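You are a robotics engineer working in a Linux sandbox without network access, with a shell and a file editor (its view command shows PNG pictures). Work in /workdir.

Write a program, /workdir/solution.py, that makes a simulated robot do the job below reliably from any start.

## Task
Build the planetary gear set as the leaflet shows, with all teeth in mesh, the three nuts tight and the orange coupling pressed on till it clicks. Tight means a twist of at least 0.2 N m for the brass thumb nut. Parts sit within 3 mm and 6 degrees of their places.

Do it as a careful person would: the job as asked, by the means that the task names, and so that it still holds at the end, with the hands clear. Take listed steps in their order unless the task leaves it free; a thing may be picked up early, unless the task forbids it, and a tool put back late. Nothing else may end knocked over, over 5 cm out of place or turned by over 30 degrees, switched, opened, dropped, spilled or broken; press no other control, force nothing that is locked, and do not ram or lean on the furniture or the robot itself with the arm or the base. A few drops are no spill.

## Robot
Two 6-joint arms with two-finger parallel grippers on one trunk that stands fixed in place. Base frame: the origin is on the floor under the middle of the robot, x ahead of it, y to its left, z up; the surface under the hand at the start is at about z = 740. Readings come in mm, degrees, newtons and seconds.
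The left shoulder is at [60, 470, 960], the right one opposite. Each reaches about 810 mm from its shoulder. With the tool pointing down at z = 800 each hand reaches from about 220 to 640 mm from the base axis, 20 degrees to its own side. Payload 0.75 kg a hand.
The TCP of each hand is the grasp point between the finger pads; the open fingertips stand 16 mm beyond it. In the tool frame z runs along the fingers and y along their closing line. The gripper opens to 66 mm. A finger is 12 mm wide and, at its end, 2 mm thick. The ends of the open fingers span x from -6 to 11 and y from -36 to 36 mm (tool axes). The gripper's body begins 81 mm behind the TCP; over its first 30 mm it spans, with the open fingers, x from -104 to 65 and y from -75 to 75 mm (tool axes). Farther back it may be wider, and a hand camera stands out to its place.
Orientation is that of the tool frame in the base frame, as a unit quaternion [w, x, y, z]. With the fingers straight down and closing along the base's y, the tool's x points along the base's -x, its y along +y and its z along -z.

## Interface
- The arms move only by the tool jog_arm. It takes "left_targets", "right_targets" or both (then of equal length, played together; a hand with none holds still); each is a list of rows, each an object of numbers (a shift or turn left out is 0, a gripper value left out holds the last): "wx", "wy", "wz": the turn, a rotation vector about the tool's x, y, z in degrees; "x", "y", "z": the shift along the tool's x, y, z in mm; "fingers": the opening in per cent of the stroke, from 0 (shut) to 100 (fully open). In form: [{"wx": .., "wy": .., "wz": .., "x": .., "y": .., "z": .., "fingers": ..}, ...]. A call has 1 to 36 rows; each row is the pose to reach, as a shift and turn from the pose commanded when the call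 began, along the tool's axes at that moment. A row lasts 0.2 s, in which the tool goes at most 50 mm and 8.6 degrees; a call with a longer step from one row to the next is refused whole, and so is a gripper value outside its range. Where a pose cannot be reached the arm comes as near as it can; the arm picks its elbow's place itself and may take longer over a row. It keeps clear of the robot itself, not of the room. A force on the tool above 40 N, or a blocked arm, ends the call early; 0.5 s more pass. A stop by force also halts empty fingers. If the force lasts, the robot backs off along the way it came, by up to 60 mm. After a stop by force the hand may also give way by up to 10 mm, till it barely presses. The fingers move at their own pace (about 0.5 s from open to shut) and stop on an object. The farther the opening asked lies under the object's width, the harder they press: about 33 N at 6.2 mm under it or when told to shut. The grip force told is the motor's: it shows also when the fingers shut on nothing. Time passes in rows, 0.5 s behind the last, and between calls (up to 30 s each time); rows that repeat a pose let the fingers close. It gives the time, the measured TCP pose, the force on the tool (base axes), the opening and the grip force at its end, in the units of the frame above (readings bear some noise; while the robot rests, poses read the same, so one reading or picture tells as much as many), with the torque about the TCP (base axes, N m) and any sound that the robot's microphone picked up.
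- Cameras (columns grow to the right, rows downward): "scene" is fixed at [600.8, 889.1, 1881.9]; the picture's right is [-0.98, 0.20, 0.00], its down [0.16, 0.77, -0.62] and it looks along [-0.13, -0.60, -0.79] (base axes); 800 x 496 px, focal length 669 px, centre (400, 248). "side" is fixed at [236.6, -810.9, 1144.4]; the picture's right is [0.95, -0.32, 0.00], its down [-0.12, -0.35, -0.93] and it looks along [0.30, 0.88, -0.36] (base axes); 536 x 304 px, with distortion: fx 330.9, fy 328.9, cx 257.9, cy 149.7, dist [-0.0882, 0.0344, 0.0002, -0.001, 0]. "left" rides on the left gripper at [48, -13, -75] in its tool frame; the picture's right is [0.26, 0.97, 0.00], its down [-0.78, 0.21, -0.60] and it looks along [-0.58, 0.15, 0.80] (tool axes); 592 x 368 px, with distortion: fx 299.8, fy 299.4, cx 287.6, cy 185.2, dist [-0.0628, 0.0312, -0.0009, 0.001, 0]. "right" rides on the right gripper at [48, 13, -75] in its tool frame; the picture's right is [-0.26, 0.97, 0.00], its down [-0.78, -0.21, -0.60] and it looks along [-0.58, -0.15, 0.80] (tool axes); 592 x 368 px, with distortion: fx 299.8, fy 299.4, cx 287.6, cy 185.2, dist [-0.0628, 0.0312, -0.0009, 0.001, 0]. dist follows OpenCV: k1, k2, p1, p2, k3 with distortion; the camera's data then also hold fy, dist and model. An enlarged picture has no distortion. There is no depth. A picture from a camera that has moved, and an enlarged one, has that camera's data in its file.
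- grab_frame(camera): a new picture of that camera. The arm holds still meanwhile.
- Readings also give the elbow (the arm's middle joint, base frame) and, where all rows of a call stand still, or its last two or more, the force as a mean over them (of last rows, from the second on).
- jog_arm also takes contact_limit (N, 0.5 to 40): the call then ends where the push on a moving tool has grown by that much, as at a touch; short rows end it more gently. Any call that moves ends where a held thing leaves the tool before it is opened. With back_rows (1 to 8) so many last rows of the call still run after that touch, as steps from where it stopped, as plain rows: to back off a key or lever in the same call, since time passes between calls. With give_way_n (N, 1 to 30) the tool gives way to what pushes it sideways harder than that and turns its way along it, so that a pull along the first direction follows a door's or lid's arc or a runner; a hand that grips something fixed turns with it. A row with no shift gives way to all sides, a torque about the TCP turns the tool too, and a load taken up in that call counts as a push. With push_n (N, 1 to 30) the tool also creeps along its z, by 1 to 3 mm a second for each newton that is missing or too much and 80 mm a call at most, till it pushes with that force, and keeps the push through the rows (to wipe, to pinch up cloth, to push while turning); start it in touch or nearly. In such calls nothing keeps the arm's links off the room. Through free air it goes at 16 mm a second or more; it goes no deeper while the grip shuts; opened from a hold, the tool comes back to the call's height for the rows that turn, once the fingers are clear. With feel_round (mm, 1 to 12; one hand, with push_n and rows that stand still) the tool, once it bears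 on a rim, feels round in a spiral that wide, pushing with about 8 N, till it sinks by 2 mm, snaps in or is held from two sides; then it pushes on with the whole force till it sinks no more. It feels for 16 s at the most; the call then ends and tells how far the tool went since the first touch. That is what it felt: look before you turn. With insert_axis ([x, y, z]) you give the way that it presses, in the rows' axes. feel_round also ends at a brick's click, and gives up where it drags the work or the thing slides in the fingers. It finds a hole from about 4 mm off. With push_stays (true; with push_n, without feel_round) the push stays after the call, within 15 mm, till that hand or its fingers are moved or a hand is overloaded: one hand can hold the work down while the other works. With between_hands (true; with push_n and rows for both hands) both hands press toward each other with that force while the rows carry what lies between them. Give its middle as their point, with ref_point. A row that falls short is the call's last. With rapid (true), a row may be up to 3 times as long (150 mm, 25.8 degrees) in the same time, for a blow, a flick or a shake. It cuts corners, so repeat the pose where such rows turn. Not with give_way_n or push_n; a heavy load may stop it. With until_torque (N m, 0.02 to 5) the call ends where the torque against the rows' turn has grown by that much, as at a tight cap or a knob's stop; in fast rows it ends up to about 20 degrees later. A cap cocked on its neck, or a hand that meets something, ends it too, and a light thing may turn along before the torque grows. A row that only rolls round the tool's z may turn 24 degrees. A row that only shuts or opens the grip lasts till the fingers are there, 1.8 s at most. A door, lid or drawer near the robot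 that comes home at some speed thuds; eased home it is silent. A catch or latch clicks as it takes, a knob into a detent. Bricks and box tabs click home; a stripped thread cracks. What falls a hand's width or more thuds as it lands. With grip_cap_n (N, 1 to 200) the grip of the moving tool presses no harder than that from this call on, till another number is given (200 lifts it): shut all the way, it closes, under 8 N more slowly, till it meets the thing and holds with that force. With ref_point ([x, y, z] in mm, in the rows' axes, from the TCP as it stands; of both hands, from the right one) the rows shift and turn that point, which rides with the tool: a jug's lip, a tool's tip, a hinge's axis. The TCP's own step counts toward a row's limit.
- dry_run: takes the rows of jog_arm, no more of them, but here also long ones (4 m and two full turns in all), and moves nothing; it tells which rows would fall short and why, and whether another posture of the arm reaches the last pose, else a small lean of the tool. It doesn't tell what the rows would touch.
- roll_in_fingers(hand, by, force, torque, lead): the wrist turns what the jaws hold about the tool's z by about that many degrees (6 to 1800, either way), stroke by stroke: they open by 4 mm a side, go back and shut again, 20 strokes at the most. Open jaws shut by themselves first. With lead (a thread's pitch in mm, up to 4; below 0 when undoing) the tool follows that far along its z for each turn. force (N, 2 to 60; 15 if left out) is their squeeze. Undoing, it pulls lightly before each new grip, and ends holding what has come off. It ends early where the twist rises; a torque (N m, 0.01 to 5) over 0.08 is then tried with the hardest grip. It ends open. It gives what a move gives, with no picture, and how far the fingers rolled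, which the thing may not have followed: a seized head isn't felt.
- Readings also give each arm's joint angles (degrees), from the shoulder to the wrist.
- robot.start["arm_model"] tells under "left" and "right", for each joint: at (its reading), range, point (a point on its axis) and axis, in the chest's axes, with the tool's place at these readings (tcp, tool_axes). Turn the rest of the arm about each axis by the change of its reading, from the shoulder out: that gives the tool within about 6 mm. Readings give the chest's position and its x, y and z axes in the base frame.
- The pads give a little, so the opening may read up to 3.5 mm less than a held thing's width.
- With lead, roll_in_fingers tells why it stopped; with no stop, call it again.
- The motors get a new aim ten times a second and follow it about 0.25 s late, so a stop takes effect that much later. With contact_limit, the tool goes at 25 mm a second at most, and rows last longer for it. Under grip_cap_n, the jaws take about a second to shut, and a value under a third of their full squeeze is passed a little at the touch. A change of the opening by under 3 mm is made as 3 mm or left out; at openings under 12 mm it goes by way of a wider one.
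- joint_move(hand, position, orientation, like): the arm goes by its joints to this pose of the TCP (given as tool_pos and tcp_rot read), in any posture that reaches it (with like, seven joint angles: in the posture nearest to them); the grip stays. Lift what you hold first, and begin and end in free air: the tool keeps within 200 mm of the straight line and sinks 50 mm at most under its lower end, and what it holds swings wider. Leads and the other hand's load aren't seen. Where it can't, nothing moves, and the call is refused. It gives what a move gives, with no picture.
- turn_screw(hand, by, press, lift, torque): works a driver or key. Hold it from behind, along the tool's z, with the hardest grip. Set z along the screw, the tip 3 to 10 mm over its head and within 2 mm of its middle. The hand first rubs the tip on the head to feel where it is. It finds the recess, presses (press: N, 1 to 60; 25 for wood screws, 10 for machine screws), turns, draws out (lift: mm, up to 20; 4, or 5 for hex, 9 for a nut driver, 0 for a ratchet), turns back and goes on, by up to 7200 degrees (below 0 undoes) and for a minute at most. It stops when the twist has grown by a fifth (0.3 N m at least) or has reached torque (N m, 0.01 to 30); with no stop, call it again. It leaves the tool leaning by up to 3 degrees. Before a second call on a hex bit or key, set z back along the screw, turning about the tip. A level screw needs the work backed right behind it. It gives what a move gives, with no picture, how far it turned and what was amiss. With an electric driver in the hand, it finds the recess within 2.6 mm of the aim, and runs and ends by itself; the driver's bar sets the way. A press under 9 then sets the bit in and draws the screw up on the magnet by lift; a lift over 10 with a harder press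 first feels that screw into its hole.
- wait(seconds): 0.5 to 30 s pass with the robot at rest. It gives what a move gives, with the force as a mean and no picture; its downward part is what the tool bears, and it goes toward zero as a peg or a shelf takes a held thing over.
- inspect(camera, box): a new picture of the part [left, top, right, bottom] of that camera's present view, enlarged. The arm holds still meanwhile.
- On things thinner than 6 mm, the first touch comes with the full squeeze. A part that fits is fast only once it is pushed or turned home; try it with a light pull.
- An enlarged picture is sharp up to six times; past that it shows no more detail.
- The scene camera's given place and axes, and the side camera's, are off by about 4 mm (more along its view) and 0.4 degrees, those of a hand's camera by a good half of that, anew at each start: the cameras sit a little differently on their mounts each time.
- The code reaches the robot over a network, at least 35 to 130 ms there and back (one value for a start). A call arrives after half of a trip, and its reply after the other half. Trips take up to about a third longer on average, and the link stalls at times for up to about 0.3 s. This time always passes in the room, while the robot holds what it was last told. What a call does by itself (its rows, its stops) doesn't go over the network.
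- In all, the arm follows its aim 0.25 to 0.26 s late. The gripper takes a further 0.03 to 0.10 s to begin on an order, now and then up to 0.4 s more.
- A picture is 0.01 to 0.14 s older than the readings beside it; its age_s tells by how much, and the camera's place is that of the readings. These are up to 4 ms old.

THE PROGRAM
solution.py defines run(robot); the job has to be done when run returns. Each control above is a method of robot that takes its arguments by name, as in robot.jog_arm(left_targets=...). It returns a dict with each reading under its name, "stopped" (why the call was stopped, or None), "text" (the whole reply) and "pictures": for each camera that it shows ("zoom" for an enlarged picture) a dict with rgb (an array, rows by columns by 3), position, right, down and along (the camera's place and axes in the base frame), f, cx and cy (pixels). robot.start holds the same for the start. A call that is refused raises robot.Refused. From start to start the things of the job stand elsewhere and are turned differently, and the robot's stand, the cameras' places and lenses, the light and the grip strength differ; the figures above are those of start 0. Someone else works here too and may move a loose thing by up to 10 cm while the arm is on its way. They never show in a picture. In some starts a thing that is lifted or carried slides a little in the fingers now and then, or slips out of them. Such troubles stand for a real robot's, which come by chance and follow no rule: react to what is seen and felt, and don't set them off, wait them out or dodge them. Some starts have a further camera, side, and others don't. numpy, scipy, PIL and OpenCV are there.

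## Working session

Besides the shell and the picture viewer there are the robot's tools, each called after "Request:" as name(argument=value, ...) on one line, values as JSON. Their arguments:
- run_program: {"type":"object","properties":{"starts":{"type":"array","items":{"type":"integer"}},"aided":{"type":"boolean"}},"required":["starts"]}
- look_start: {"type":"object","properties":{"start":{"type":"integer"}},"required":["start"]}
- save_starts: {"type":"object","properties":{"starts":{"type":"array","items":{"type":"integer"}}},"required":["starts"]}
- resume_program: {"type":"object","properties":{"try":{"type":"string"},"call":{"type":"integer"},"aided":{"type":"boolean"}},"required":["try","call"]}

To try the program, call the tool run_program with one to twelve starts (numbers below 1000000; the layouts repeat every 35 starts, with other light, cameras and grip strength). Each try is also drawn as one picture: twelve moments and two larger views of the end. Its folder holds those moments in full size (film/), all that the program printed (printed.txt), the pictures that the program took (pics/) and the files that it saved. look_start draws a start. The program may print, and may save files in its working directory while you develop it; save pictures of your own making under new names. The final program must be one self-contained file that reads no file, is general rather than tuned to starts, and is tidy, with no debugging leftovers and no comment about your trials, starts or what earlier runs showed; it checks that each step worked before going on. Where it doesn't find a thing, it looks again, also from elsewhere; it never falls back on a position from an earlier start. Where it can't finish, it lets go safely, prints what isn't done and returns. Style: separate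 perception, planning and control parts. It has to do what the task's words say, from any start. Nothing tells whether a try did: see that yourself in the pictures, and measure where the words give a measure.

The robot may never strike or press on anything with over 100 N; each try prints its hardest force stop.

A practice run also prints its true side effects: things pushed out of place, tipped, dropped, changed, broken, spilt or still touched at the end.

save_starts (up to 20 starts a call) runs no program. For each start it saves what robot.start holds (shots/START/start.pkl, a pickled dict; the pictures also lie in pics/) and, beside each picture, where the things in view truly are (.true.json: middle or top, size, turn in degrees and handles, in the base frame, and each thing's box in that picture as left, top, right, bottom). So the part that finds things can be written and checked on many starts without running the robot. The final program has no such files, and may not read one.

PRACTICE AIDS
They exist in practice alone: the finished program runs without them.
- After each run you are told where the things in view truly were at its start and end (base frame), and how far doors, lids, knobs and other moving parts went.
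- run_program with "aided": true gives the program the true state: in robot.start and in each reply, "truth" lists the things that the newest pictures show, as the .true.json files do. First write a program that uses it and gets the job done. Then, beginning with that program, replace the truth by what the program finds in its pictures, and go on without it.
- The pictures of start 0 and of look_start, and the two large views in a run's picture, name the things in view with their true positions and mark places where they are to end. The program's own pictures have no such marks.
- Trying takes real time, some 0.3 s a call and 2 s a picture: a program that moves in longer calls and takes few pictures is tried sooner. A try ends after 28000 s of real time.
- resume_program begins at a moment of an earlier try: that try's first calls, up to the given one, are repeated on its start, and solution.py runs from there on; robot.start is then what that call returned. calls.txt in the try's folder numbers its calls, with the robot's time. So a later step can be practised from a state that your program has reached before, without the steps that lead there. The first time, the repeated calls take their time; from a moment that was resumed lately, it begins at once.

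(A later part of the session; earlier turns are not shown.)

```bash
cd /workdir; cat src/h_bench.py; cat src/e_fit.py
```

```text
class Bench:
    """What is known about the things on the table, and how pictures keep it up to date."""

    TURNING = (CARRIER, PIN, BUSH, PLANET, CARRIER_TOP)

    def __init__(self, models):
        self.calibration = Calibration(models)
        self.housing, self.things, self.table = None, [], TableMap()
        self.lost = []                              # the spots near which parts went missing

    def place_housing(self, roughly):
        """Takes note of a new place of the housing."""
        self.calibration.housing_moved(roughly)
        if not self.housing:
            self.housing = Thing(HOUSING, self.calibration.housing)
            self.housing.mounted = True
            self.things.append(self.housing)
        self.move_group(self.mounted(), self.housing, self.calibration.housing)

    def learn(self, picture, fit):
        """Takes a measurement of the housing into the calibration."""
        self.calibration.add(picture.model, picture.joints, inverse(picture.camera) @ fit.pose, fit.information)
        self.move_group(self.mounted(), self.housing, self.calibration.housing)

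    def lose(self, thing, spot):
        self.things.remove(thing)
        self.lost.append(spot)

    def set_mounted(self, thing):
        thing.mounted = True
        if len(self.mounted(thing.kind)) == thing.kind.count:
            self.things = [other for other in self.things if other.mounted or other.kind is not thing.kind]

    def in_housing(self, thing):
        return thing.position[2] > TABLE + 20 and np.linalg.norm((thing.position - self.housing.position)[:2]) < 80

    def add(self, new):
        """Takes in a thing that was found; it replaces what was thought to stand in its place."""
        def stays(thing):
            if PARTS_BLOCK in (thing.kind, new.kind):
                return thing.kind is not new.kind
            return thing.mounted or min(map(thing.gap_to, new.crown[::3])) > 2.5

        self.things = list(filter(stays, self.things)) + [new]

    def imagine(self, things):
        """This bench with other things on it, for planning."""
        bench = copy.copy(self)
        bench.things = things
        return bench

    def loose(self, kind=None):
        return [thing for thing in self.things if not thing.mounted and thing.kind in ([kind] if kind else LEAFLET)]

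    def missing(self):
        return [kind for kind in LEAFLET + [PARTS_BLOCK] if sum(thing.kind is kind for thing in self.things) < kind.count]

    def mounted(self, *kinds):
        return [thing for thing in self.things if thing.mounted and (not kinds or thing.kind in kinds)]

    def obstacles(self, *but):
        return np.vstack([thing.crown for thing in self.things if thing not in but] + [np.zeros((0, 3))])

    def hiders(self, *but, near=None):
        return [(thing.kind.shape, thing.pose) for thing in self.things if thing not in but
                and (near is None or np.linalg.norm(thing.position[:2] - near[:2]) < 80 + thing.kind.radius)]

    def slots(self, kind):
        """The free places in the housing for this kind of part."""
        if kind is PIN:
            carrier = self.mounted(CARRIER)[0]
            spots = [(apply(carrier.pose, [*hole, 22]), carrier) for hole in PIN_HOLES]
        elif kind in (BUSH, PLANET):
            spots = [(apply(pin.pose, [0, 0, pin.kind.height]), pin) for pin in self.mounted(PIN if kind is BUSH else BUSH)]
        elif kind is NUT:
            spots = [(apply(self.housing.pose, [*stud, 101]), self.housing) for stud in STUDS]
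        else:
            base = {SUN: CARRIER, CARRIER_TOP: CARRIER, SMALL_BEARING: SUN, COUPLING: SUN}.get(kind, HOUSING)
            spots = [(apply(thing.pose, [0, 0, thing.kind.height]), thing) for thing in self.mounted(base)]
        yaw = yaw_of(spots[0][1].pose) + (60 if kind is CARRIER else 0)
        return [upright([x, y, self.housing.position[2] + kind.seat], yaw) for (x, y, _), _ in spots
                if all(math.hypot(x - other.position[0], y - other.position[1]) > 12 for other in self.mounted(kind))]

    def slot_near(self, kind, goal):
        """The free place that is nearest to a goal, turned as nearly like the goal as the part allows."""
        slot = min(self.slots(kind), key=lambda slot: np.linalg.norm((slot - goal)[:3, 3]))
        yaw = yaw_of(goal) + (wrap(yaw_of(slot) - yaw_of(goal), kind.period) if kind.period else 0)
        return pose(aligning(UP, self.housing.pose[:3, 2]) @ about_z(yaw), slot[:3, 3])

    def move_group(self, group, lead, placed):
        change = twist_pose(pose_twist(placed @ inverse(lead.pose)))
        for thing in group:
            thing.pose = change @ thing.pose

    def fit_group(self, picture, group, lead, prior, spread, reaches):
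        shape = Shape()
        for thing in group:
            relative = inverse(lead.pose) @ thing.pose
            shape.include(thing.kind.shape, upright(relative[:3, 3], yaw_of(relative)))
        hiders = self.hiders(*group, near=lead.position)
        return picture.refine(shape, lead.pose, looseness(spread), hiders, prior, reaches)

    def see_assembly(self, picture, learn=False):
        """Sets the housing, with all that is in it, to where this picture shows it; then finds the carrier's turn."""
        fixed = [thing for thing in self.mounted() if thing.kind not in self.TURNING]
        self.move_group(self.mounted(), self.housing, self.calibration.housing)
        fit = self.fit_group(picture, fixed, self.housing, None, (1, 1, 0.7, 0.15, 0.15, 0.4), (2.5, 1.5, 0.8, 0.5, 0.3))
        if learn and fit.score > 0.5 and fit.count > 120:
            self.learn(picture, fit)
        if fit.score > 0.3:
            self.move_group(self.mounted(), self.housing, fit.pose)
        if self.mounted(CARRIER) and not self.mounted(COVER):
            self.see_carrier(picture)
        return fit

    def see_carrier(self, picture):
        group, carrier = self.mounted(*self.TURNING), self.mounted(CARRIER)[0]
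        centred = self.housing.pose @ upright([0, 0, CARRIER.seat], yaw_of(inverse(self.housing.pose) @ carrier.pose))
        fit = self.fit_group(picture, group, carrier, centred, (0.2, 0.2, 0.3, 0.3, 0.3, 3), (2.5, 1.5, 0.8, 0.5, 0.3))
        if fit.score > 0.3:
            self.move_group(group, carrier, fit.pose)
        return fit

    def see_mounted(self, picture, thing, expected):
        """Fits a part near its place in the housing; it may still stand too high."""
        hiders = self.hiders(thing, near=expected[:3, 3])
        loose = looseness((0.7, 0.7, 2, 2, 2, 5))
        starts = [thing.pose] + [shifted(expected, UP * height) for height in np.arange(0, thing.kind.catches[0] + 5, 2.0)]
        return max((picture.refine(thing.kind.shape, start, loose, hiders) for start in starts), key=merit_of)

    def fit_standing(self, picture, kind, guess, reach, turns, but=None):
        """Fits a thing that stands within reach of the guess: on the table, or askew on the parts block."""
        hiders, grain = self.hiders(but, near=guess[:3, 3]), 2.0 if kind.period else 1.0
        guesses = [guess @ pose(about_z(angle)) for angle in turns]
        fits = []
        for start in picture.slide(kind.shape, guesses, reach, hiders, keep=4, grain=grain):
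            flat = upright([*start[:2, 3], TABLE], yaw_of(start))
            fits.append(picture.refine(kind.shape, start, looseness((5, 5, 0.5, 0.15, 0.15, 5)), hiders, flat, (2, 1.2, 0.8, 0.5, 0.3, 0.3)))
            if kind in LEAFLET and any(thing.kind is PARTS_BLOCK and thing.gap_to(start[:3, 3]) < kind.radius for thing in self.things):
                spread = (5, 5, 3, 6, 6, 5) if kind.radius > 25 else (5, 5, 3, 0.5, 0.5, 5)
                fit = picture.refine(kind.shape, start, looseness(spread), hiders, flat, (4, 3, 2, 1.5, 1.2, 0.8, 0.5, 0.3, 0.3))
                fits.append(fit._replace(score=fit.score - 0.03))
        return max(fits, key=merit_of, default=Fit(guess, 0.0, 0, np.zeros((6, 6))))

    def see_loose(self, picture, thing):
        """Fits a part near the place where it was last seen."""
        if self.in_housing(thing):
            self.see_assembly(picture)
            return self.see_mounted(picture, thing, self.slot_near(thing.kind, thing.pose))
        return self.fit_standing(picture, thing.kind, thing.pose, 14, (-6, -3, 0, 3, 6) if thing.kind.period else (0,), thing)

    def see_held(self, picture, thing, hold):
        """Fits the part in the fingers; hold is its pose in the tool's frame as last known."""
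        pinch, hiders = picture.tool @ pose(position=Gripper.PINCH), self.hiders(thing, near=(picture.tool @ hold)[:3, 3])
        fits = []
        for slide, tip in ((0, 0), (0, 6), (0, -6), (-3, 0), (3, 0), (0, 12), (0, -12), (-3, 8), (-3, -8), (3, 8), (3, -8)):
            expected = pinch @ pose(about_y(tip), [0, 0, slide]) @ inverse(pinch) @ picture.tool @ hold
            fits.append(picture.refine(thing.kind.shape, expected, looseness((1.5, 1, 1.5, 1.5, 2.5, 2), expected, pinch),
                                       hiders, reaches=(2.5, 1.8, 1.2, 0.8, 0.5, 0.3, 0.3)))
            if fits[-1].score > 0.65:
                break
        return max(fits, key=merit_of)


# ======================================================================== perception

Fit = collections.namedtuple('Fit', 'pose score count information')
Patch = collections.namedtuple('Patch', 'area spot radius mask whole')
WOOD = np.float32([0.15, -0.26])                    # a hue: the logarithms of red and of blue over green


def looseness(spread, frame=np.eye(4), pivot=None):
    """Covariance of a twist in frame, for these spreads of shift and turn in the pivot's frame."""
    change = np.eye(6) if pivot is None else twists_from(frame, pivot)
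    return change @ np.diag(np.square(spread)) @ change.T


class Picture:
    """An undistorted picture from a hand's camera, and the fitting of shapes to its edges."""

    def __init__(self, data, model, opening):
        self.rgb, self.model, self.gripper = data['rgb'], model, Gripper(opening)
        self.f, self.centre = float(data['f']), np.array([data['cx'] - 0.5, data['cy'] - 0.5])
        self.size = np.array(self.rgb.shape[1::-1])
        axes = Rotation.from_matrix(np.array([data['right'], data['down'], data['along']], float).T).as_matrix()
        self.joints = solve_joints(model.side, pose(axes, data['position']) @ inverse(MOUNTS[model.side]))
        self.camera = model.tool(self.joints) @ model.mount
        self.tone = cv2.GaussianBlur(np.log(self.rgb.astype(np.float32) + 20), (0, 0), 0.9)
        self._directions = {}

    @property
    def tool(self):
        return self.camera @ inverse(self.model.mount)

    def pixels(self, points, camera=None):
        points = apply(inverse(self.camera if camera is None else camera), points)
        return points[..., :2] / np.maximum(points[..., 2:], 1.0) * self.f + self.centre

    def on_level(self, pixel, z):
        """The point at height z that a pixel shows."""
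        ray = self.camera[:3, :3] @ np.r_[(np.asarray(pixel) - self.centre) / self.f, 1.0]
        return self.camera[:3, 3] + ray * (z - self.camera[2, 3]) / min(ray[2], -0.05)

    def scale(self, point):
        """Pixels to the millimetre at a point."""
        return self.f / max(apply(inverse(self.camera), point)[2], 20.0)

    def hull_of(self, points):
        return cv2.convexHull(np.clip(self.pixels(points), -3e4, 3e4).astype(np.int32))

    def inside(self, pixels):
        return ((pixels > 2) & (pixels < self.size - 3)).all(-1)

    def fingers(self):
        """Where the fingers cover the picture."""
        mask = np.zeros(self.rgb.shape[:2], np.uint8)
        for side in (1, -1):
            corners = (Gripper.FINGER.corners + [0, self.gripper.opening / 2, 0]) * [1, side, 1]
            cv2.fillConvexPoly(mask, self.hull_of(apply(self.tool, corners)), 1)
        return cv2.dilate(mask, np.ones((int(self.f / 40), int(self.f / 40)), np.uint8)) > 0

    def directions(self, shrink):
        """Doubled edge direction at each pixel of the shrunk picture; its length tells how clear the edge is."""
        if shrink not in self._directions:
            tone = cv2.resize(self.tone, None, fx=1 / shrink, fy=1 / shrink, interpolation=cv2.INTER_AREA)
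            self._directions[shrink] = edge_directions(tone)
        return self._directions[shrink]

    def hue(self):
        """The hue of each pixel, counted from the table's."""
        hue = self.tone[..., [0, 2]] - self.tone[..., 1:2]
        wood = (np.abs(hue - WOOD).max(2) < 0.13) & (self.tone[..., 1] > 4.3)
        return hue - (np.median(hue[wood], axis=0) if wood.mean() > 0.05 else WOOD)

    def odd(self):
        """Where the picture shows something other than bare table: another hue, or a sharp edge."""
        slope = np.mean(cv2.Sobel(self.tone, -1, 1, 0, scale=0.125) ** 2 + cv2.Sobel(self.tone, -1, 0, 1, scale=0.125) ** 2, axis=2)
        return (np.linalg.norm(self.hue, axis=2) > 0.17) | (slope > 0.055 ** 2)

    def view_depth(self):
        """How many pixels each pixel lies from the fingers and from the picture's border."""
        return cv2.distanceTransform(np.pad(~self.fingers[2:-2, 2:-2], 2).astype(np.uint8), cv2.DIST_L2, 3)

    def sample(self, image, points, camera=None):
        pixels = np.clip(np.round(self.pixels(points, camera)), 0, self.size - 1).astype(int)
        return image[pixels[..., 1], pixels[..., 0]]

    def covered(self, things, margin):
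        """Where these things, and margin round them, cover the picture."""
        mask = np.zeros(self.rgb.shape[:2], np.uint8)
        for thing in things:
            if (thing.position - self.camera[:3, 3]) @ self.camera[:3, 2] > 50:
                for hull in thing.kind.shape.hulls:
                    outline = self.hull_of(apply(thing.pose, hull))
                    cv2.fillConvexPoly(mask, outline, 1)
                    cv2.polylines(mask, [outline], True, 1, int(2 * margin * self.scale(thing.position)) + 1)
        return mask > 0

    def in_sight(self, points, hiders):
        eye = self.camera[:3, 3]
        seen = (np.abs(self.pixels(points) - self.size / 2) < self.size).all(1) & ((points - eye) @ self.camera[:3, 2] > 10)
        for shape, placed in [(self.gripper, self.tool), *hiders]:
            back = inverse(placed)
            seen[seen] = ~shape.hides(apply(back, points[seen]), apply(back, eye))
        return seen

    def outline(self, shape, placed, hiders=()):
        """A shape's edge points (in its frame), their pixels and normals, and which of them are in sight."""
        points, tangents = shape.edges_from(apply(inverse(placed), self.camera[:3, 3]))
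        spots = apply(placed, points)
        pixels = self.pixels(spots)
        along = self.pixels(spots + 0.1 * tangents @ placed[:3, :3].T) - pixels
        normals = along[:, ::-1] * [1, -1] / np.maximum(np.linalg.norm(along, axis=1), 1e-9)[:, None]
        return points, pixels, normals, self.in_sight(spots, [(shape, placed), *hiders])

    def edge_offsets(self, pixels, normals, reach):
        """Offset along each normal to the likeliest edge within reach, and how clear that edge is."""
        span = int(math.ceil(reach)) + 2
        steps = np.arange(-span, span + 0.1, 0.5, dtype=np.float32)
        profile = 0
        for side in (-1.5, 0, 1.5):
            start = pixels + side * normals[:, ::-1] * [1, -1]
            grid = (start[:, None] + steps[None, :, None] * normals[:, None]).astype(np.float32)
            profile = profile + cv2.remap(self.tone, grid, None, cv2.INTER_LINEAR, borderMode=cv2.BORDER_REPLICATE)
        slope = np.linalg.norm(profile[:, 2:] - profile[:, :-2], axis=2) / 3
        before, here, after, steps = slope[:, :-2], slope[:, 1:-1], slope[:, 2:], steps[2:-2]
        clear = here ** 2 / (here ** 2 + 0.03 ** 2)
        merit = np.where((here >= before) & (here > after), clear * here ** 0.25 * np.exp(-(steps / reach) ** 2), 0)
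        best, rows = merit.argmax(1), np.arange(len(pixels))
        before, here, after = before[rows, best], here[rows, best], after[rows, best]
        fine = 0.25 * (before - after) / np.minimum(before - 2 * here + after, -1e-9)
        return steps[best] + np.clip(fine, -0.25, 0.25), clear[rows, best] * (merit[rows, best] > 0)

    def slide(self, shape, guesses, reach, hiders=(), keep=3, grain=1.0):
        """Slides each guessed pose over its level, by up to reach; gives the poses that match the edges best."""
        scale = self.scale(guesses[0][:3, 3])
        shrink = int(np.clip(round(0.75 * grain * scale), 1, 8))
        field, span, found = self.directions(shrink), int(reach * scale / shrink) + 1, []
        for guess in guesses:
            points, pixels, normals, seen = self.outline(shape, guess, hiders)
            if seen.sum() < 8:
                continue
            cells, normals = np.round((pixels[seen] + 0.5) / shrink - 0.5).astype(int), normals[seen]
            low, high = cells.min(0), cells.max(0) + 1
            template = np.zeros((high[1] - low[1], high[0] - low[0], 2), np.float32)
            doubled = np.stack([normals[:, 0] ** 2 - normals[:, 1] ** 2, 2 * normals[:, 0] * normals[:, 1]], 1)
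            np.add.at(template, (cells[:, 1] - low[1], cells[:, 0] - low[0]), doubled)
            window = cv2.warpAffine(field, np.float32([[1, 0, span - low[0]], [0, 1, span - low[1]]]),
                                    tuple(int(v) for v in high - low + 2 * span), flags=cv2.INTER_NEAREST)
            scores = cv2.matchTemplate(window, template, cv2.TM_CCORR) / seen.sum()
            middle = apply(guess, points[seen].mean(0))
            for _ in range(keep):
                _, score, _, peak = cv2.minMaxLoc(scores)
                cv2.circle(scores, peak, 3, -1.0, -1)
                target = self.on_level(self.pixels(middle) + (np.array(peak) - span) * shrink, middle[2])
                found.append((score, shifted(guess, target - middle)))
        return [match[1] for match in sorted(found, key=lambda match: -match[0])[:keep]]

    def refine(self, shape, placed, loose, hiders=(), prior=None, reaches=(1.2, 0.8, 0.5, 0.3, 0.3)):
        """Draws a shape onto the picture's edges. It may leave its prior pose as the covariance loose allows."""
        prior, stiffness = placed if prior is None else prior, np.linalg.inv(loose)
        scale = self.scale(apply(placed, shape.points.mean(0)))
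        for reach in np.clip(np.array(reaches) * scale, 2.0, 14.0):
            points, pixels, normals, seen = self.outline(shape, placed, hiders)
            seen &= self.inside(pixels)
            if seen.sum() < 8:
                return Fit(placed, 0.0, 0, np.zeros((6, 6)))
            offsets, clear = self.edge_offsets(pixels[seen], normals[seen], reach)
            slope = self.pixel_slope(placed, points[seen], normals[seen])
            drift, step = pose_twist(inverse(prior) @ placed), np.zeros(6)
            for width in (reach, 0.6 * reach, 0.35 * reach):
                weights = clear / (1 + ((offsets - slope @ step) / width) ** 2) ** 2
                information = slope.T @ (slope * weights[:, None])
                step = np.linalg.solve(information + stiffness, slope.T @ (weights * offsets) - stiffness @ drift)
            placed = placed @ twist_pose(step)
        score = np.mean(clear * np.exp(-((offsets - slope @ step) / max(1.0, 0.15 * scale)) ** 2))
        return Fit(placed, float(score), int(seen.sum()), information)

    def pixel_slope(self, placed, points, normals):
        """How a twist of the shape, in its own frame, moves each edge point along its normal."""
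        relative = inverse(self.camera) @ placed
        spots = apply(relative, points)
        depth = spots[:, 2:]
        pull = np.hstack([normals, -(normals * spots[:, :2]).sum(1, keepdims=True) / depth]) * self.f / depth
        pull = pull @ relative[:3, :3]
        return np.hstack([pull, np.radians(np.cross(points, pull))])

    def search(self, shape, guesses, reach, spread, hiders=(), keep=3):
        """The best fit of a shape within reach of the guessed poses."""
        fits = [self.refine(shape, start, looseness(spread), hiders) for start in self.slide(shape, guesses, reach, hiders, keep)]
        return max(fits, key=merit_of, default=Fit(guesses[0], 0.0, 0, np.zeros((6, 6))))


def merit_of(fit):
    return fit.score * fit.count / (fit.count + 10)


def edge_directions(tone):
    gx, gy = cv2.Sobel(tone, -1, 1, 0, scale=0.125), cv2.Sobel(tone, -1, 0, 1, scale=0.125)
    xx, yy, xy = (gx * gx).sum(2), (gy * gy).sum(2), (gx * gy).sum(2)
    return np.dstack([xx - yy, 2 * xy]) / (xx + yy + 0.03 ** 2)[..., None]
```

```bash
cd /workdir; cat src/i_plan.py
```

```text
# ======================================================================== planning

Grasp = collections.namedtuple('Grasp', 'cost heading lean side')
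Plan = collections.namedtuple('Plan', 'cost action arm thing grasp goal blockers ground', defaults=((), None))
LEANS = (0, 6, 12, 18, 24, 30, 36, 42, 46, 50, 54)
MOST_LOAD = 11.3                                    # N m; the shoulder lifts little more than this
TIGHTNESS = {7.0: 0.0, 4.0: 0.3, 2.0: 1.2, 0.7: 4.0, 0.0: math.inf}
WALLS = {HOUSING: 51.0, RING: 49.9}                 # what is too wide for the gripper is taken by its wall
EXTRA_MOVE = 3.0                                    # the cost of carrying a part once more


def cheapest(plans):
    return min((plan for plan in plans if plan and plan.cost < math.inf), key=lambda plan: plan.cost, default=None)


def reach_of(side, point):
    return np.linalg.norm((point - SHOULDERS[side])[..., :2], axis=-1)


def viewpoint(model, point, distance, lean=0.0, swing=0.0, roll=0.0, bank=0.0):
    """A pose of the tool, as near to the wish as the arm allows, from which its camera sees a point over the fingertips."""
    heading = bearing_of(point - SHOULDERS[model.side])
    for farther, more, share in itertools.product((0, 40, 80, 140), range(0, 48 - int(lean), 4), (1.0, 0.7, 0.4)):
        rotation = about_z(heading + swing * share) @ about_x(bank * share) @ about_y(-lean - more) @ DOWN @ about_z(roll * share)
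        eye = point - rotation @ unit([-0.36, 0, 0.93]) * (distance + farther)
        tool = pose(rotation, eye - rotation @ MOUNTS[model.side][:3, 3])
        if model.reaches(tool) and model.joints_for(tool)[2] > 26 and tool[2, 3] > TABLE + 115 and tool[0, 3] < 590:
            return tool
    return None


def survey_views(model, distance):
    """Poses from which an arm's camera looks down on its share of the table."""
    sign = np.sign(SHOULDERS[model.side][1])
    aims = [SHOULDERS[model.side] * [1, 1, 0] + polar(radius, sign * angle, TABLE)
            for radius in range(300, 800, 70) for angle in range(-70, 21, 10)]
    views = [viewpoint(model, aim, distance, -12, swing) for aim in aims if aim[0] > 250 for swing in (-35, 0, 35)]
    return [view for view in views if view is not None]


def grasp_pose(kind, placed, heading, lean, side=0):
    """The tool's pose that holds a part at this pose; side tells which side of a wide part's wall is held."""
    rotation, slant = leaning(heading, lean), math.radians(lean)
    spot = polar(side * WALLS.get(kind, 0), heading + 90, kind.grip[1] + 3 * math.cos(slant) + 5 * math.sin(slant))
    pinch = Gripper.PINCH * [kind is not NUT, 1, 1]           # a nut is held on the wrist's axis
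    tilt = aligning(UP, placed[:3, 2])
    return pose(tilt @ rotation, placed[:3, 3] + tilt @ (spot - rotation @ pinch))


def strain(model, tool, rise, weight):
    """How awkward it is for an arm to take a weight up and down by rise over this pose."""
    poses = tool, shifted(tool, UP * rise)
    if not all(model.reaches(each) for each in poses):
        return math.inf
    joints = np.array([model.joints_for(each) for each in poses])
    load = max(shoulder_load(model.side, each, weight) for each in joints)
    if load > MOST_LOAD:
        return math.inf
    return ((max(0.0, load - MOST_LOAD + 0.9) / 0.5) ** 2 + (max(0.0, 40 - joints[:, 2].min()) / 11) ** 2
            + (joints[0, 5] / 70) ** 2 + max(0.0, 30 - joints[:, 4].min()) / 10)


def grasp_cost(model, kind, placed, grasp, rise, spare, obstacles, weight):
    tool = grasp_pose(kind, placed, *grasp[1:])
    cost = strain(model, tool, rise, weight)
    if cost < math.inf:
        cost += TIGHTNESS[Gripper(min(kind.grip[0] + spare, STROKE)).clearance(tool, obstacles)]
    return cost


def obstacles_round(bench, thing, placed, turning=False):
    """What the gripper must miss when it holds a thing at this pose, with the ears of a thing held by its wall."""
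    points = np.vstack([bench.obstacles(thing), bench.table.clutter])
    points = points[np.linalg.norm(points[:, :2] - placed[:2, 3], axis=1) < 200]
    if thing.kind in WALLS and not turning:
        crown = thing.kind.shape.crown
        points = np.vstack([points, apply(placed, crown[np.linalg.norm(crown[:, :2], axis=1) > 57])])
    return points


def grasps(model, thing, lean, obstacles, weight):
    """The ways to take a thing with this lean, best first."""
    ahead, wide = bearing_of(thing.position - SHOULDERS[model.side]), thing.kind in WALLS
    ways = [Grasp(0.0, ahead + angle, lean, side) for angle in np.arange(-105, 106, 7.5 if wide else 15)
            for side in ((1, -1) if wide else (0,))]
    ways = [way._replace(cost=lean / 8 + grasp_cost(model, thing.kind, thing.pose, way, 20, 12, obstacles, weight)) for way in ways]
    return sorted(way for way in ways if way.cost < math.inf)


def plan_move(arms, bench, thing, goals, mounting, leans=LEANS):
    """The best way for one of the arms to take a thing and set it at one of the goals; None if there is none."""
    kind, best = thing.kind, Plan(math.inf, 'mount' if mounting else 'carry', None, thing, None, None)
    rise = kind.catches[0] + 5 if mounting else 25
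    here = obstacles_round(bench, thing, thing.pose)
    there = [obstacles_round(bench, thing, goal, not mounting) for goal in goals]
    for lean, arm in itertools.product(leans, arms):
        if lean / 8 >= best.cost or max(reach_of(arm.side, thing.position), min(reach_of(arm.side, goal[:3, 3]) for goal in goals)) > 810:
            continue
        takes = grasps(arm.model, thing, lean, here, kind.weight)
        for goal, obstacles in zip(goals, there) if takes else ():
            ahead = bearing_of(goal[:3, 3] - SHOULDERS[arm.side])
            if kind.period and mounting:
                options = [(take, ahead + wrap(take.heading + yaw_of(goal) - yaw_of(thing.pose) - ahead, kind.period) + extra)
                           for take in takes for extra in (0, -kind.period, kind.period)]
            else:
                options = [(takes[0], ahead + angle) for angle in range(-105, 106, 15)]
            for take, heading in options:
                if take.cost < best.cost and abs(heading - ahead) < 110:
                    cost = take.cost + grasp_cost(arm.model, kind, goal, take._replace(heading=heading), rise, 6, obstacles, kind.weight)
                    if cost < best.cost:
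                        placed = upright(goal[:3, 3], yaw_of(thing.pose) + heading - take.heading)
                        best = best._replace(cost=cost, arm=arm, grasp=take, goal=placed)
    return cheapest([best])


def plan_mounting(arms, bench, thing):
    """The best way to take a part straight to its place."""
    return plan_move(arms, bench, thing, bench.slots(thing.kind), True, (0,) if thing.kind is NUT else LEANS)


def price_of(blockers):
    return sum(EXTRA_MOVE * max(1.0, blocker.kind.weight / 2) for blocker in blockers)


def with_blockers(plan, movable, *later):
    """The plan with those of the movable parts that are in its way or in that of the later plans."""
    moves, kind = [plan, *later], plan.thing.kind
    tools = [grasp_pose(kind, move.thing.pose, *move.grasp[1:]) for move in moves]
    tools += [move.goal @ inverse(move.thing.pose) @ tool for move, tool in zip(moves, tools)]
    gripper, landing = Gripper(min(kind.grip[0] + 12, STROKE)), apply(plan.goal, kind.shape.crown)
    blockers = [other for other in movable if min(gripper.clearance(tool, other.crown) for tool in tools) < 2
                or plan.action == 'carry' and gaps_to(landing, other.crown).min() < 10]
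    ground = np.vstack([landing] + [apply(tool, Gripper.UNDERSIDE * 0.6) for tool in tools])
    return plan._replace(cost=plan.cost + price_of(blockers), blockers=blockers, ground=ground)


def free_spots(bench, thing, costs_of, count, keep_off=()):
    """A few places on the table, well apart, with room for this thing and the fingers; the cheapest first."""
    radius = 0.8 * thing.kind.radius if thing.kind.period else thing.kind.radius
    spots = TableMap.CELLS[::2, ::2][bench.table.room[::2, ::2] > 0.6 * radius + 24]
    middles = [other.position for other in bench.things if other is not thing]
    taken = np.vstack([bench.obstacles(thing), bench.table.clutter, middles, *keep_off])
    gaps = cKDTree(taken[:, :2]).query(spots[:, :2])[0] - thing.kind.radius
    costs = np.where(gaps > 10, costs_of(spots) + (np.maximum(0, 45 - gaps) / 18) ** 2, math.inf)
    chosen = []
    while len(chosen) < count and len(spots) and costs.min() < math.inf:
        chosen.append(spots[costs.argmin()])
        costs[np.linalg.norm(spots - chosen[-1], axis=1) < 30] = math.inf
    return chosen


def stretch(side, kind, points):
    """A rough cost of handling a kind of part at these points."""
    reach = reach_of(side, points)
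    return (np.maximum(0, reach - 570 + 18 * kind.weight) / 35) ** 2 + (np.maximum(0, 300 - reach) / 35) ** 2


def plan_relay(arms, builder, bench, thing, movable=()):
    """The best way to bring a part to a spot from which the builder mounts it well; the movable parts may have to make way."""
    others = [other for other in bench.things if other is not thing and other not in movable]
    cleared, plans = bench.imagine(others + [thing]), []
    for arm in [arm for arm in arms if reach_of(arm.side, thing.position) < 810]:
        def costs_of(spots):
            least = min(reach_of(arm.side, thing.position) - 120, 640)
            crowding = sum(price_of([other]) * (np.linalg.norm(spots - other.position, axis=1) < other.kind.radius + thing.kind.radius + 15)
                           for other in movable)
            return (stretch(builder.side, thing.kind, spots) + stretch(arm.side, thing.kind, spots) + crowding
                    + (np.maximum(0, least - reach_of(arm.side, spots)) / 60) ** 2)

        for spot in free_spots(cleared, thing, costs_of, 4):
            first = plan_move([arm], cleared, thing, [upright(spot)], False)
            moved = first and Thing(thing.kind, first.goal)
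            if second := first and plan_mounting([builder], bench.imagine(others + [moved]), moved):
                plans.append(with_blockers(first._replace(cost=first.cost + second.cost + EXTRA_MOVE), movable, second))
    return cheapest(plans)


def handover_spots(builder, bench):
    """The places at which both arms can lift the ring gear, if it is on the other arm's side."""
    spots = TableMap.CELLS[::2, ::2][bench.table.room[::2, ::2] > 55]
    needed = any(ring.position[1] * SHOULDERS[builder.side][1] < 0 for ring in bench.loose(RING))
    return spots[needed & (np.maximum(reach_of('left', spots), reach_of('right', spots)) < 575)]


def handover_cost(gaps):
    """The cost of leaving only these gaps round the places at which the ring gear can be handed over."""
    return (np.maximum(0, RING.radius + 24 - gaps.max(-1)) / 5) ** 2 if gaps.size else 0.0


def plan_clearing(arms, builder, bench, thing, ground):
    """The best way to carry a part off some ground."""
    plans, handovers = [], handover_spots(builder, bench)
    for arm in [arm for arm in arms if reach_of(arm.side, thing.position) < 810]:
        def costs_of(spots):
            gaps = np.linalg.norm(spots[:, None] - handovers, axis=2) - thing.kind.radius
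            crowding = handover_cost(np.minimum(gaps, gaps_to(bench.housing.crown, handovers))) * (thing.kind is not RING)
            return (stretch(arm.side, thing.kind, spots) + np.minimum(stretch(builder.side, thing.kind, spots), EXTRA_MOVE)
                    + np.minimum(crowding, 2 * EXTRA_MOVE) + np.linalg.norm(spots - thing.position, axis=1) / 400)

        for spot in free_spots(bench, thing, costs_of, 3, [ground]):
            if plan := plan_move([arm], bench, thing, [upright(spot)], False):
                plans.append(plan._replace(cost=plan.cost + costs_of(spot[None])[0]))
    return cheapest(plans)


def housing_cost(side, placed):
    """How badly the housing stands for the arm that is to build in it."""
    farthest = reach_of(side, apply(placed, [[*stud, 0] for stud in STUDS])).max()
    return math.inf if farthest > 582 else (max(0.0, farthest - 545) / 14) ** 2


def plan_drag(arm, bench, thing, cost_at, extra_cost):
    """The best way to draw a thing over the table toward an arm, with the parts that must make way first."""
    inward = bearing_of(SHOULDERS[arm.side] - thing.position)
    rim = thing.crown[ConvexHull(thing.crown[:, :2]).vertices]
    others = [(other, other.crown, gaps_to(rim, other.crown).min()) for other in bench.things if other is not thing
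              and (not other.mounted or other is bench.housing) and other.gap_to(thing.position) < 420]
    around = obstacles_round(bench, thing, thing.pose)
    takes = [take for lean in LEANS for take in grasps(arm.model, thing, lean, around, 0.0)]
    plans = []
    for angle in range(-36, 37, 6) if takes else ():
        skews = [abs(wrap(take.heading + 90 * take.side - inward - angle)) * abs(take.side) for take in takes]
        cost, skew, take = min((take.cost + (skew / extra_cost) ** 2, skew, take) for take, skew in zip(takes, skews))
        for distance in range(20, 250, 10):
            shift = polar(distance, inward + angle)
            goal = shifted(thing.pose, shift)
            overhang = max(0.0, 45 - bench.table.room_at(apply(goal, 0.7 * thing.kind.bounds)).min()) / 15
            total = cost + cost_at(goal) + distance / 60 + (angle / 25) ** 2 + overhang ** 2
            if total == math.inf or overhang >= 3 or total > min((plan.cost for plan in plans), default=math.inf):
                continue
            margin, blockers = 9 + skew * thing.kind.radius / 400, []
            for other, crown, gap in others:
                passing, final = gaps_to(np.vstack([rim, rim + shift]), crown).min(), gaps_to(rim + shift, crown).min()
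                if passing < min(margin, gap - 0.5) or other.kind in LEAFLET and final < min(margin + 8, gap):
                    blockers.append(other)
            if all(other.kind in LEAFLET for other in blockers):
                widened = apply(thing.pose, thing.kind.shape.crown[::2] * (1 + margin / 55))
                ground = np.vstack([widened + shift * share for share in np.linspace(0, 1, 5)])
                plans.append(Plan(total + price_of(blockers), 'drag', arm, thing, take, goal, blockers, ground))
    return cheapest(plans)


def ways_to_take(arms, bench, thing):
    """Poses of the tool that could take a part if the housing and the other parts were out of the way."""
    fixed = bench.imagine([other for other in bench.things if other.kind is PARTS_BLOCK])
    obstacles = obstacles_round(fixed, thing, thing.pose)
    return [grasp_pose(thing.kind, thing.pose, *way[1:]) for lean in LEANS for arm in arms
            for way in grasps(arm.model, thing, lean, obstacles, thing.kind.weight)]


def plan_housing(arms, builder, bench):
    """What it takes to make an arm the builder: a drag of the housing, which may be none, and its cost."""
    def cost_at(placed):
        cost = housing_cost(builder.side, placed)
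        if cost < math.inf:
            built = apply(placed, outline)
            shut_in = sum(all(gripper.clearance(tool, built) < 4 for tool in tools) for gripper, tools in far if tools)
            cost += 15 * shut_in + handover_cost(gaps_to(apply(placed, HOUSING.shape.hulls[-1]), handovers))
        return cost

    housing, handovers = bench.housing, handover_spots(builder, bench)
    outline = np.vstack([kind.shape.crown[::3] + UP * kind.seat for kind in (HOUSING, COVER, SUN)])
    far = [(Gripper(thing.kind.grip[0] + 12), ways_to_take(arms, bench, thing)) for thing in bench.loose() if thing.kind is not RING
           and min(reach_of(arm.side, thing.position) for arm in arms) > 590 and thing.gap_to(housing.position) < 260]
    stay = Plan(cost_at(housing.pose), None, builder, housing, None, housing.pose)
    return cheapest([stay, plan_drag(builder, bench, housing, lambda goal: 2 + cost_at(goal), 22)])


def choose_builder(arms, bench):
    def cost(arm):
        plan = plan_housing(arms, arm, bench)
        fetching = sum(min(stretch(arm.side, thing.kind, thing.position), EXTRA_MOVE) for thing in bench.loose())
        return fetching + (plan.cost if plan else 100 + reach_of(arm.side, bench.housing.position))

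    return min(arms, key=cost)


def plan_slide(arms, builder, bench, thing):
    """The best way to draw a part that is too far to be lifted well toward one of the arms."""
    def cost_at(arm, goal):
        return stretch(arm.side, thing.kind, goal[:3, 3]) + 15 * (arm is not builder)

    if min(stretch(arm.side, thing.kind, thing.position) for arm in arms) < 5:
        return None
    return cheapest(plan_drag(arm, bench, thing, functools.partial(cost_at, arm), 60) for arm in arms)


def plan_part(arms, builder, bench, things):
    """The next step toward mounting one of these like parts; each way round is weighed only if the simpler ones are awkward."""
    plan = cheapest(plan_mounting(arms, bench, thing) for thing in things)
    things = [plan.thing] if plan else things
    if not plan and things[0].kind is RING and (slide := plan_slide(arms, builder, bench, things[0])):
        return slide
    if not plan or plan.cost > EXTRA_MOVE + 2:
        plan = cheapest([plan] + [plan_relay(arms, builder, bench, thing) for thing in things])
    for thing in things if not plan or plan.cost > 3 * EXTRA_MOVE else ():
        movable = [other for other in bench.loose() if other is not thing]
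        straight = plan_mounting(arms, bench.imagine([other for other in bench.things if other not in movable]), thing)
        plan = cheapest([plan, straight and with_blockers(straight, movable), plan_relay(arms, builder, bench, thing, movable)])
    return plan or cheapest(plan_slide(arms, builder, bench, thing) for thing in things)


def within_reach(model, tool, weight=0.0):
    """The pose itself, or one as much nearer to the shoulder as the arm needs."""
    inward = unit((SHOULDERS[model.side] - tool[:3, 3]) * [1, 1, 0])
    for _ in range(60):
        joints = model.joints_for(tool)
        if joints[2] > 22 and shoulder_load(model.side, joints, weight) < MOST_LOAD + 0.2:
            break
        tool = shifted(tool, 3 * inward)
    return tool


def hover_pose(model, tool, rise, obstacles):
    """A pose at least rise over the tool's, at which the fingers can open all the way."""
    for extra in range(0, 120, 10):
        hover = within_reach(model, shifted(tool, UP * (rise + extra)))
        if Gripper(STROKE).clearance(hover, obstacles) >= 7:
            break
    return hover


def least_height(tool, load, obstacles):
    """How high the tool must be for the points of load, given in its frame, to pass over the obstacles."""
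    points = apply(tool, load)
    under = np.linalg.norm(points[:, None, :2] - obstacles[:, :2], axis=2) < 48
    tops = np.where(under, obstacles[:, 2], TABLE).max(1, initial=TABLE + 10)
    return tool[2, 3] + np.max(tops + 18 - points[:, 2])


def route(model, start, goal, bench, held, hold):
    """A path from start to goal, over the things on the table and in front of what stands behind them."""
    load, weight = Gripper.UNDERSIDE, held.kind.weight if held else 0.0
    if held:
        load = np.vstack([load, apply(hold, held.kind.bounds)])
    leave, arrive, clutter = start, goal, bench.table.clutter
    if len(clutter):
        width = 60 + (2 * held.kind.radius if held else 0)
        gaps, nearest = cKDTree(clutter[:, :2]).query(np.linspace(start[:2, 3], goal[:2, 3], 25))
        if gaps.min() < min(width + 30, gaps[0] - 5, gaps[-1] - 5):
            front = clutter[nearest, 0].min() - width
            leave, arrive = (shifted(end, [min(0.0, front - end[0, 3]), 0, 0]) for end in (start, goal))
    first, last = model.joints_for(leave), model.joints_for(arrive)
    count = math.ceil(max(np.max(np.abs(last - first) / [4, 4, 5, 5, 5, 6]), np.linalg.norm(arrive[:3, 3] - leave[:3, 3]) / 28)) + 1
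    across = [pose(model.tool(first + (last - first) * share)[:3, :3], leave[:3, 3] + (arrive - leave)[:3, 3] * share)
              for share in 0.5 - 0.5 * np.cos(np.pi * np.arange(1, count + 1) / count)]
    level = between(start, leave) + across + between(arrive, goal)
    obstacles = bench.obstacles(held)[::3]
    floor = max(least_height(within_reach(model, tool, weight), load, obstacles) for tool in [start] + level)
    up, *level = (within_reach(model, shifted(tool, UP * max(0.0, floor - tool[2, 3])), weight) for tool in [start] + level)
    near = between(goal, level[-1], 5.0)[0]
    return between(start, up, 22) + level + between(level[-1], near, 18) + between(near, goal, 2.0)
```

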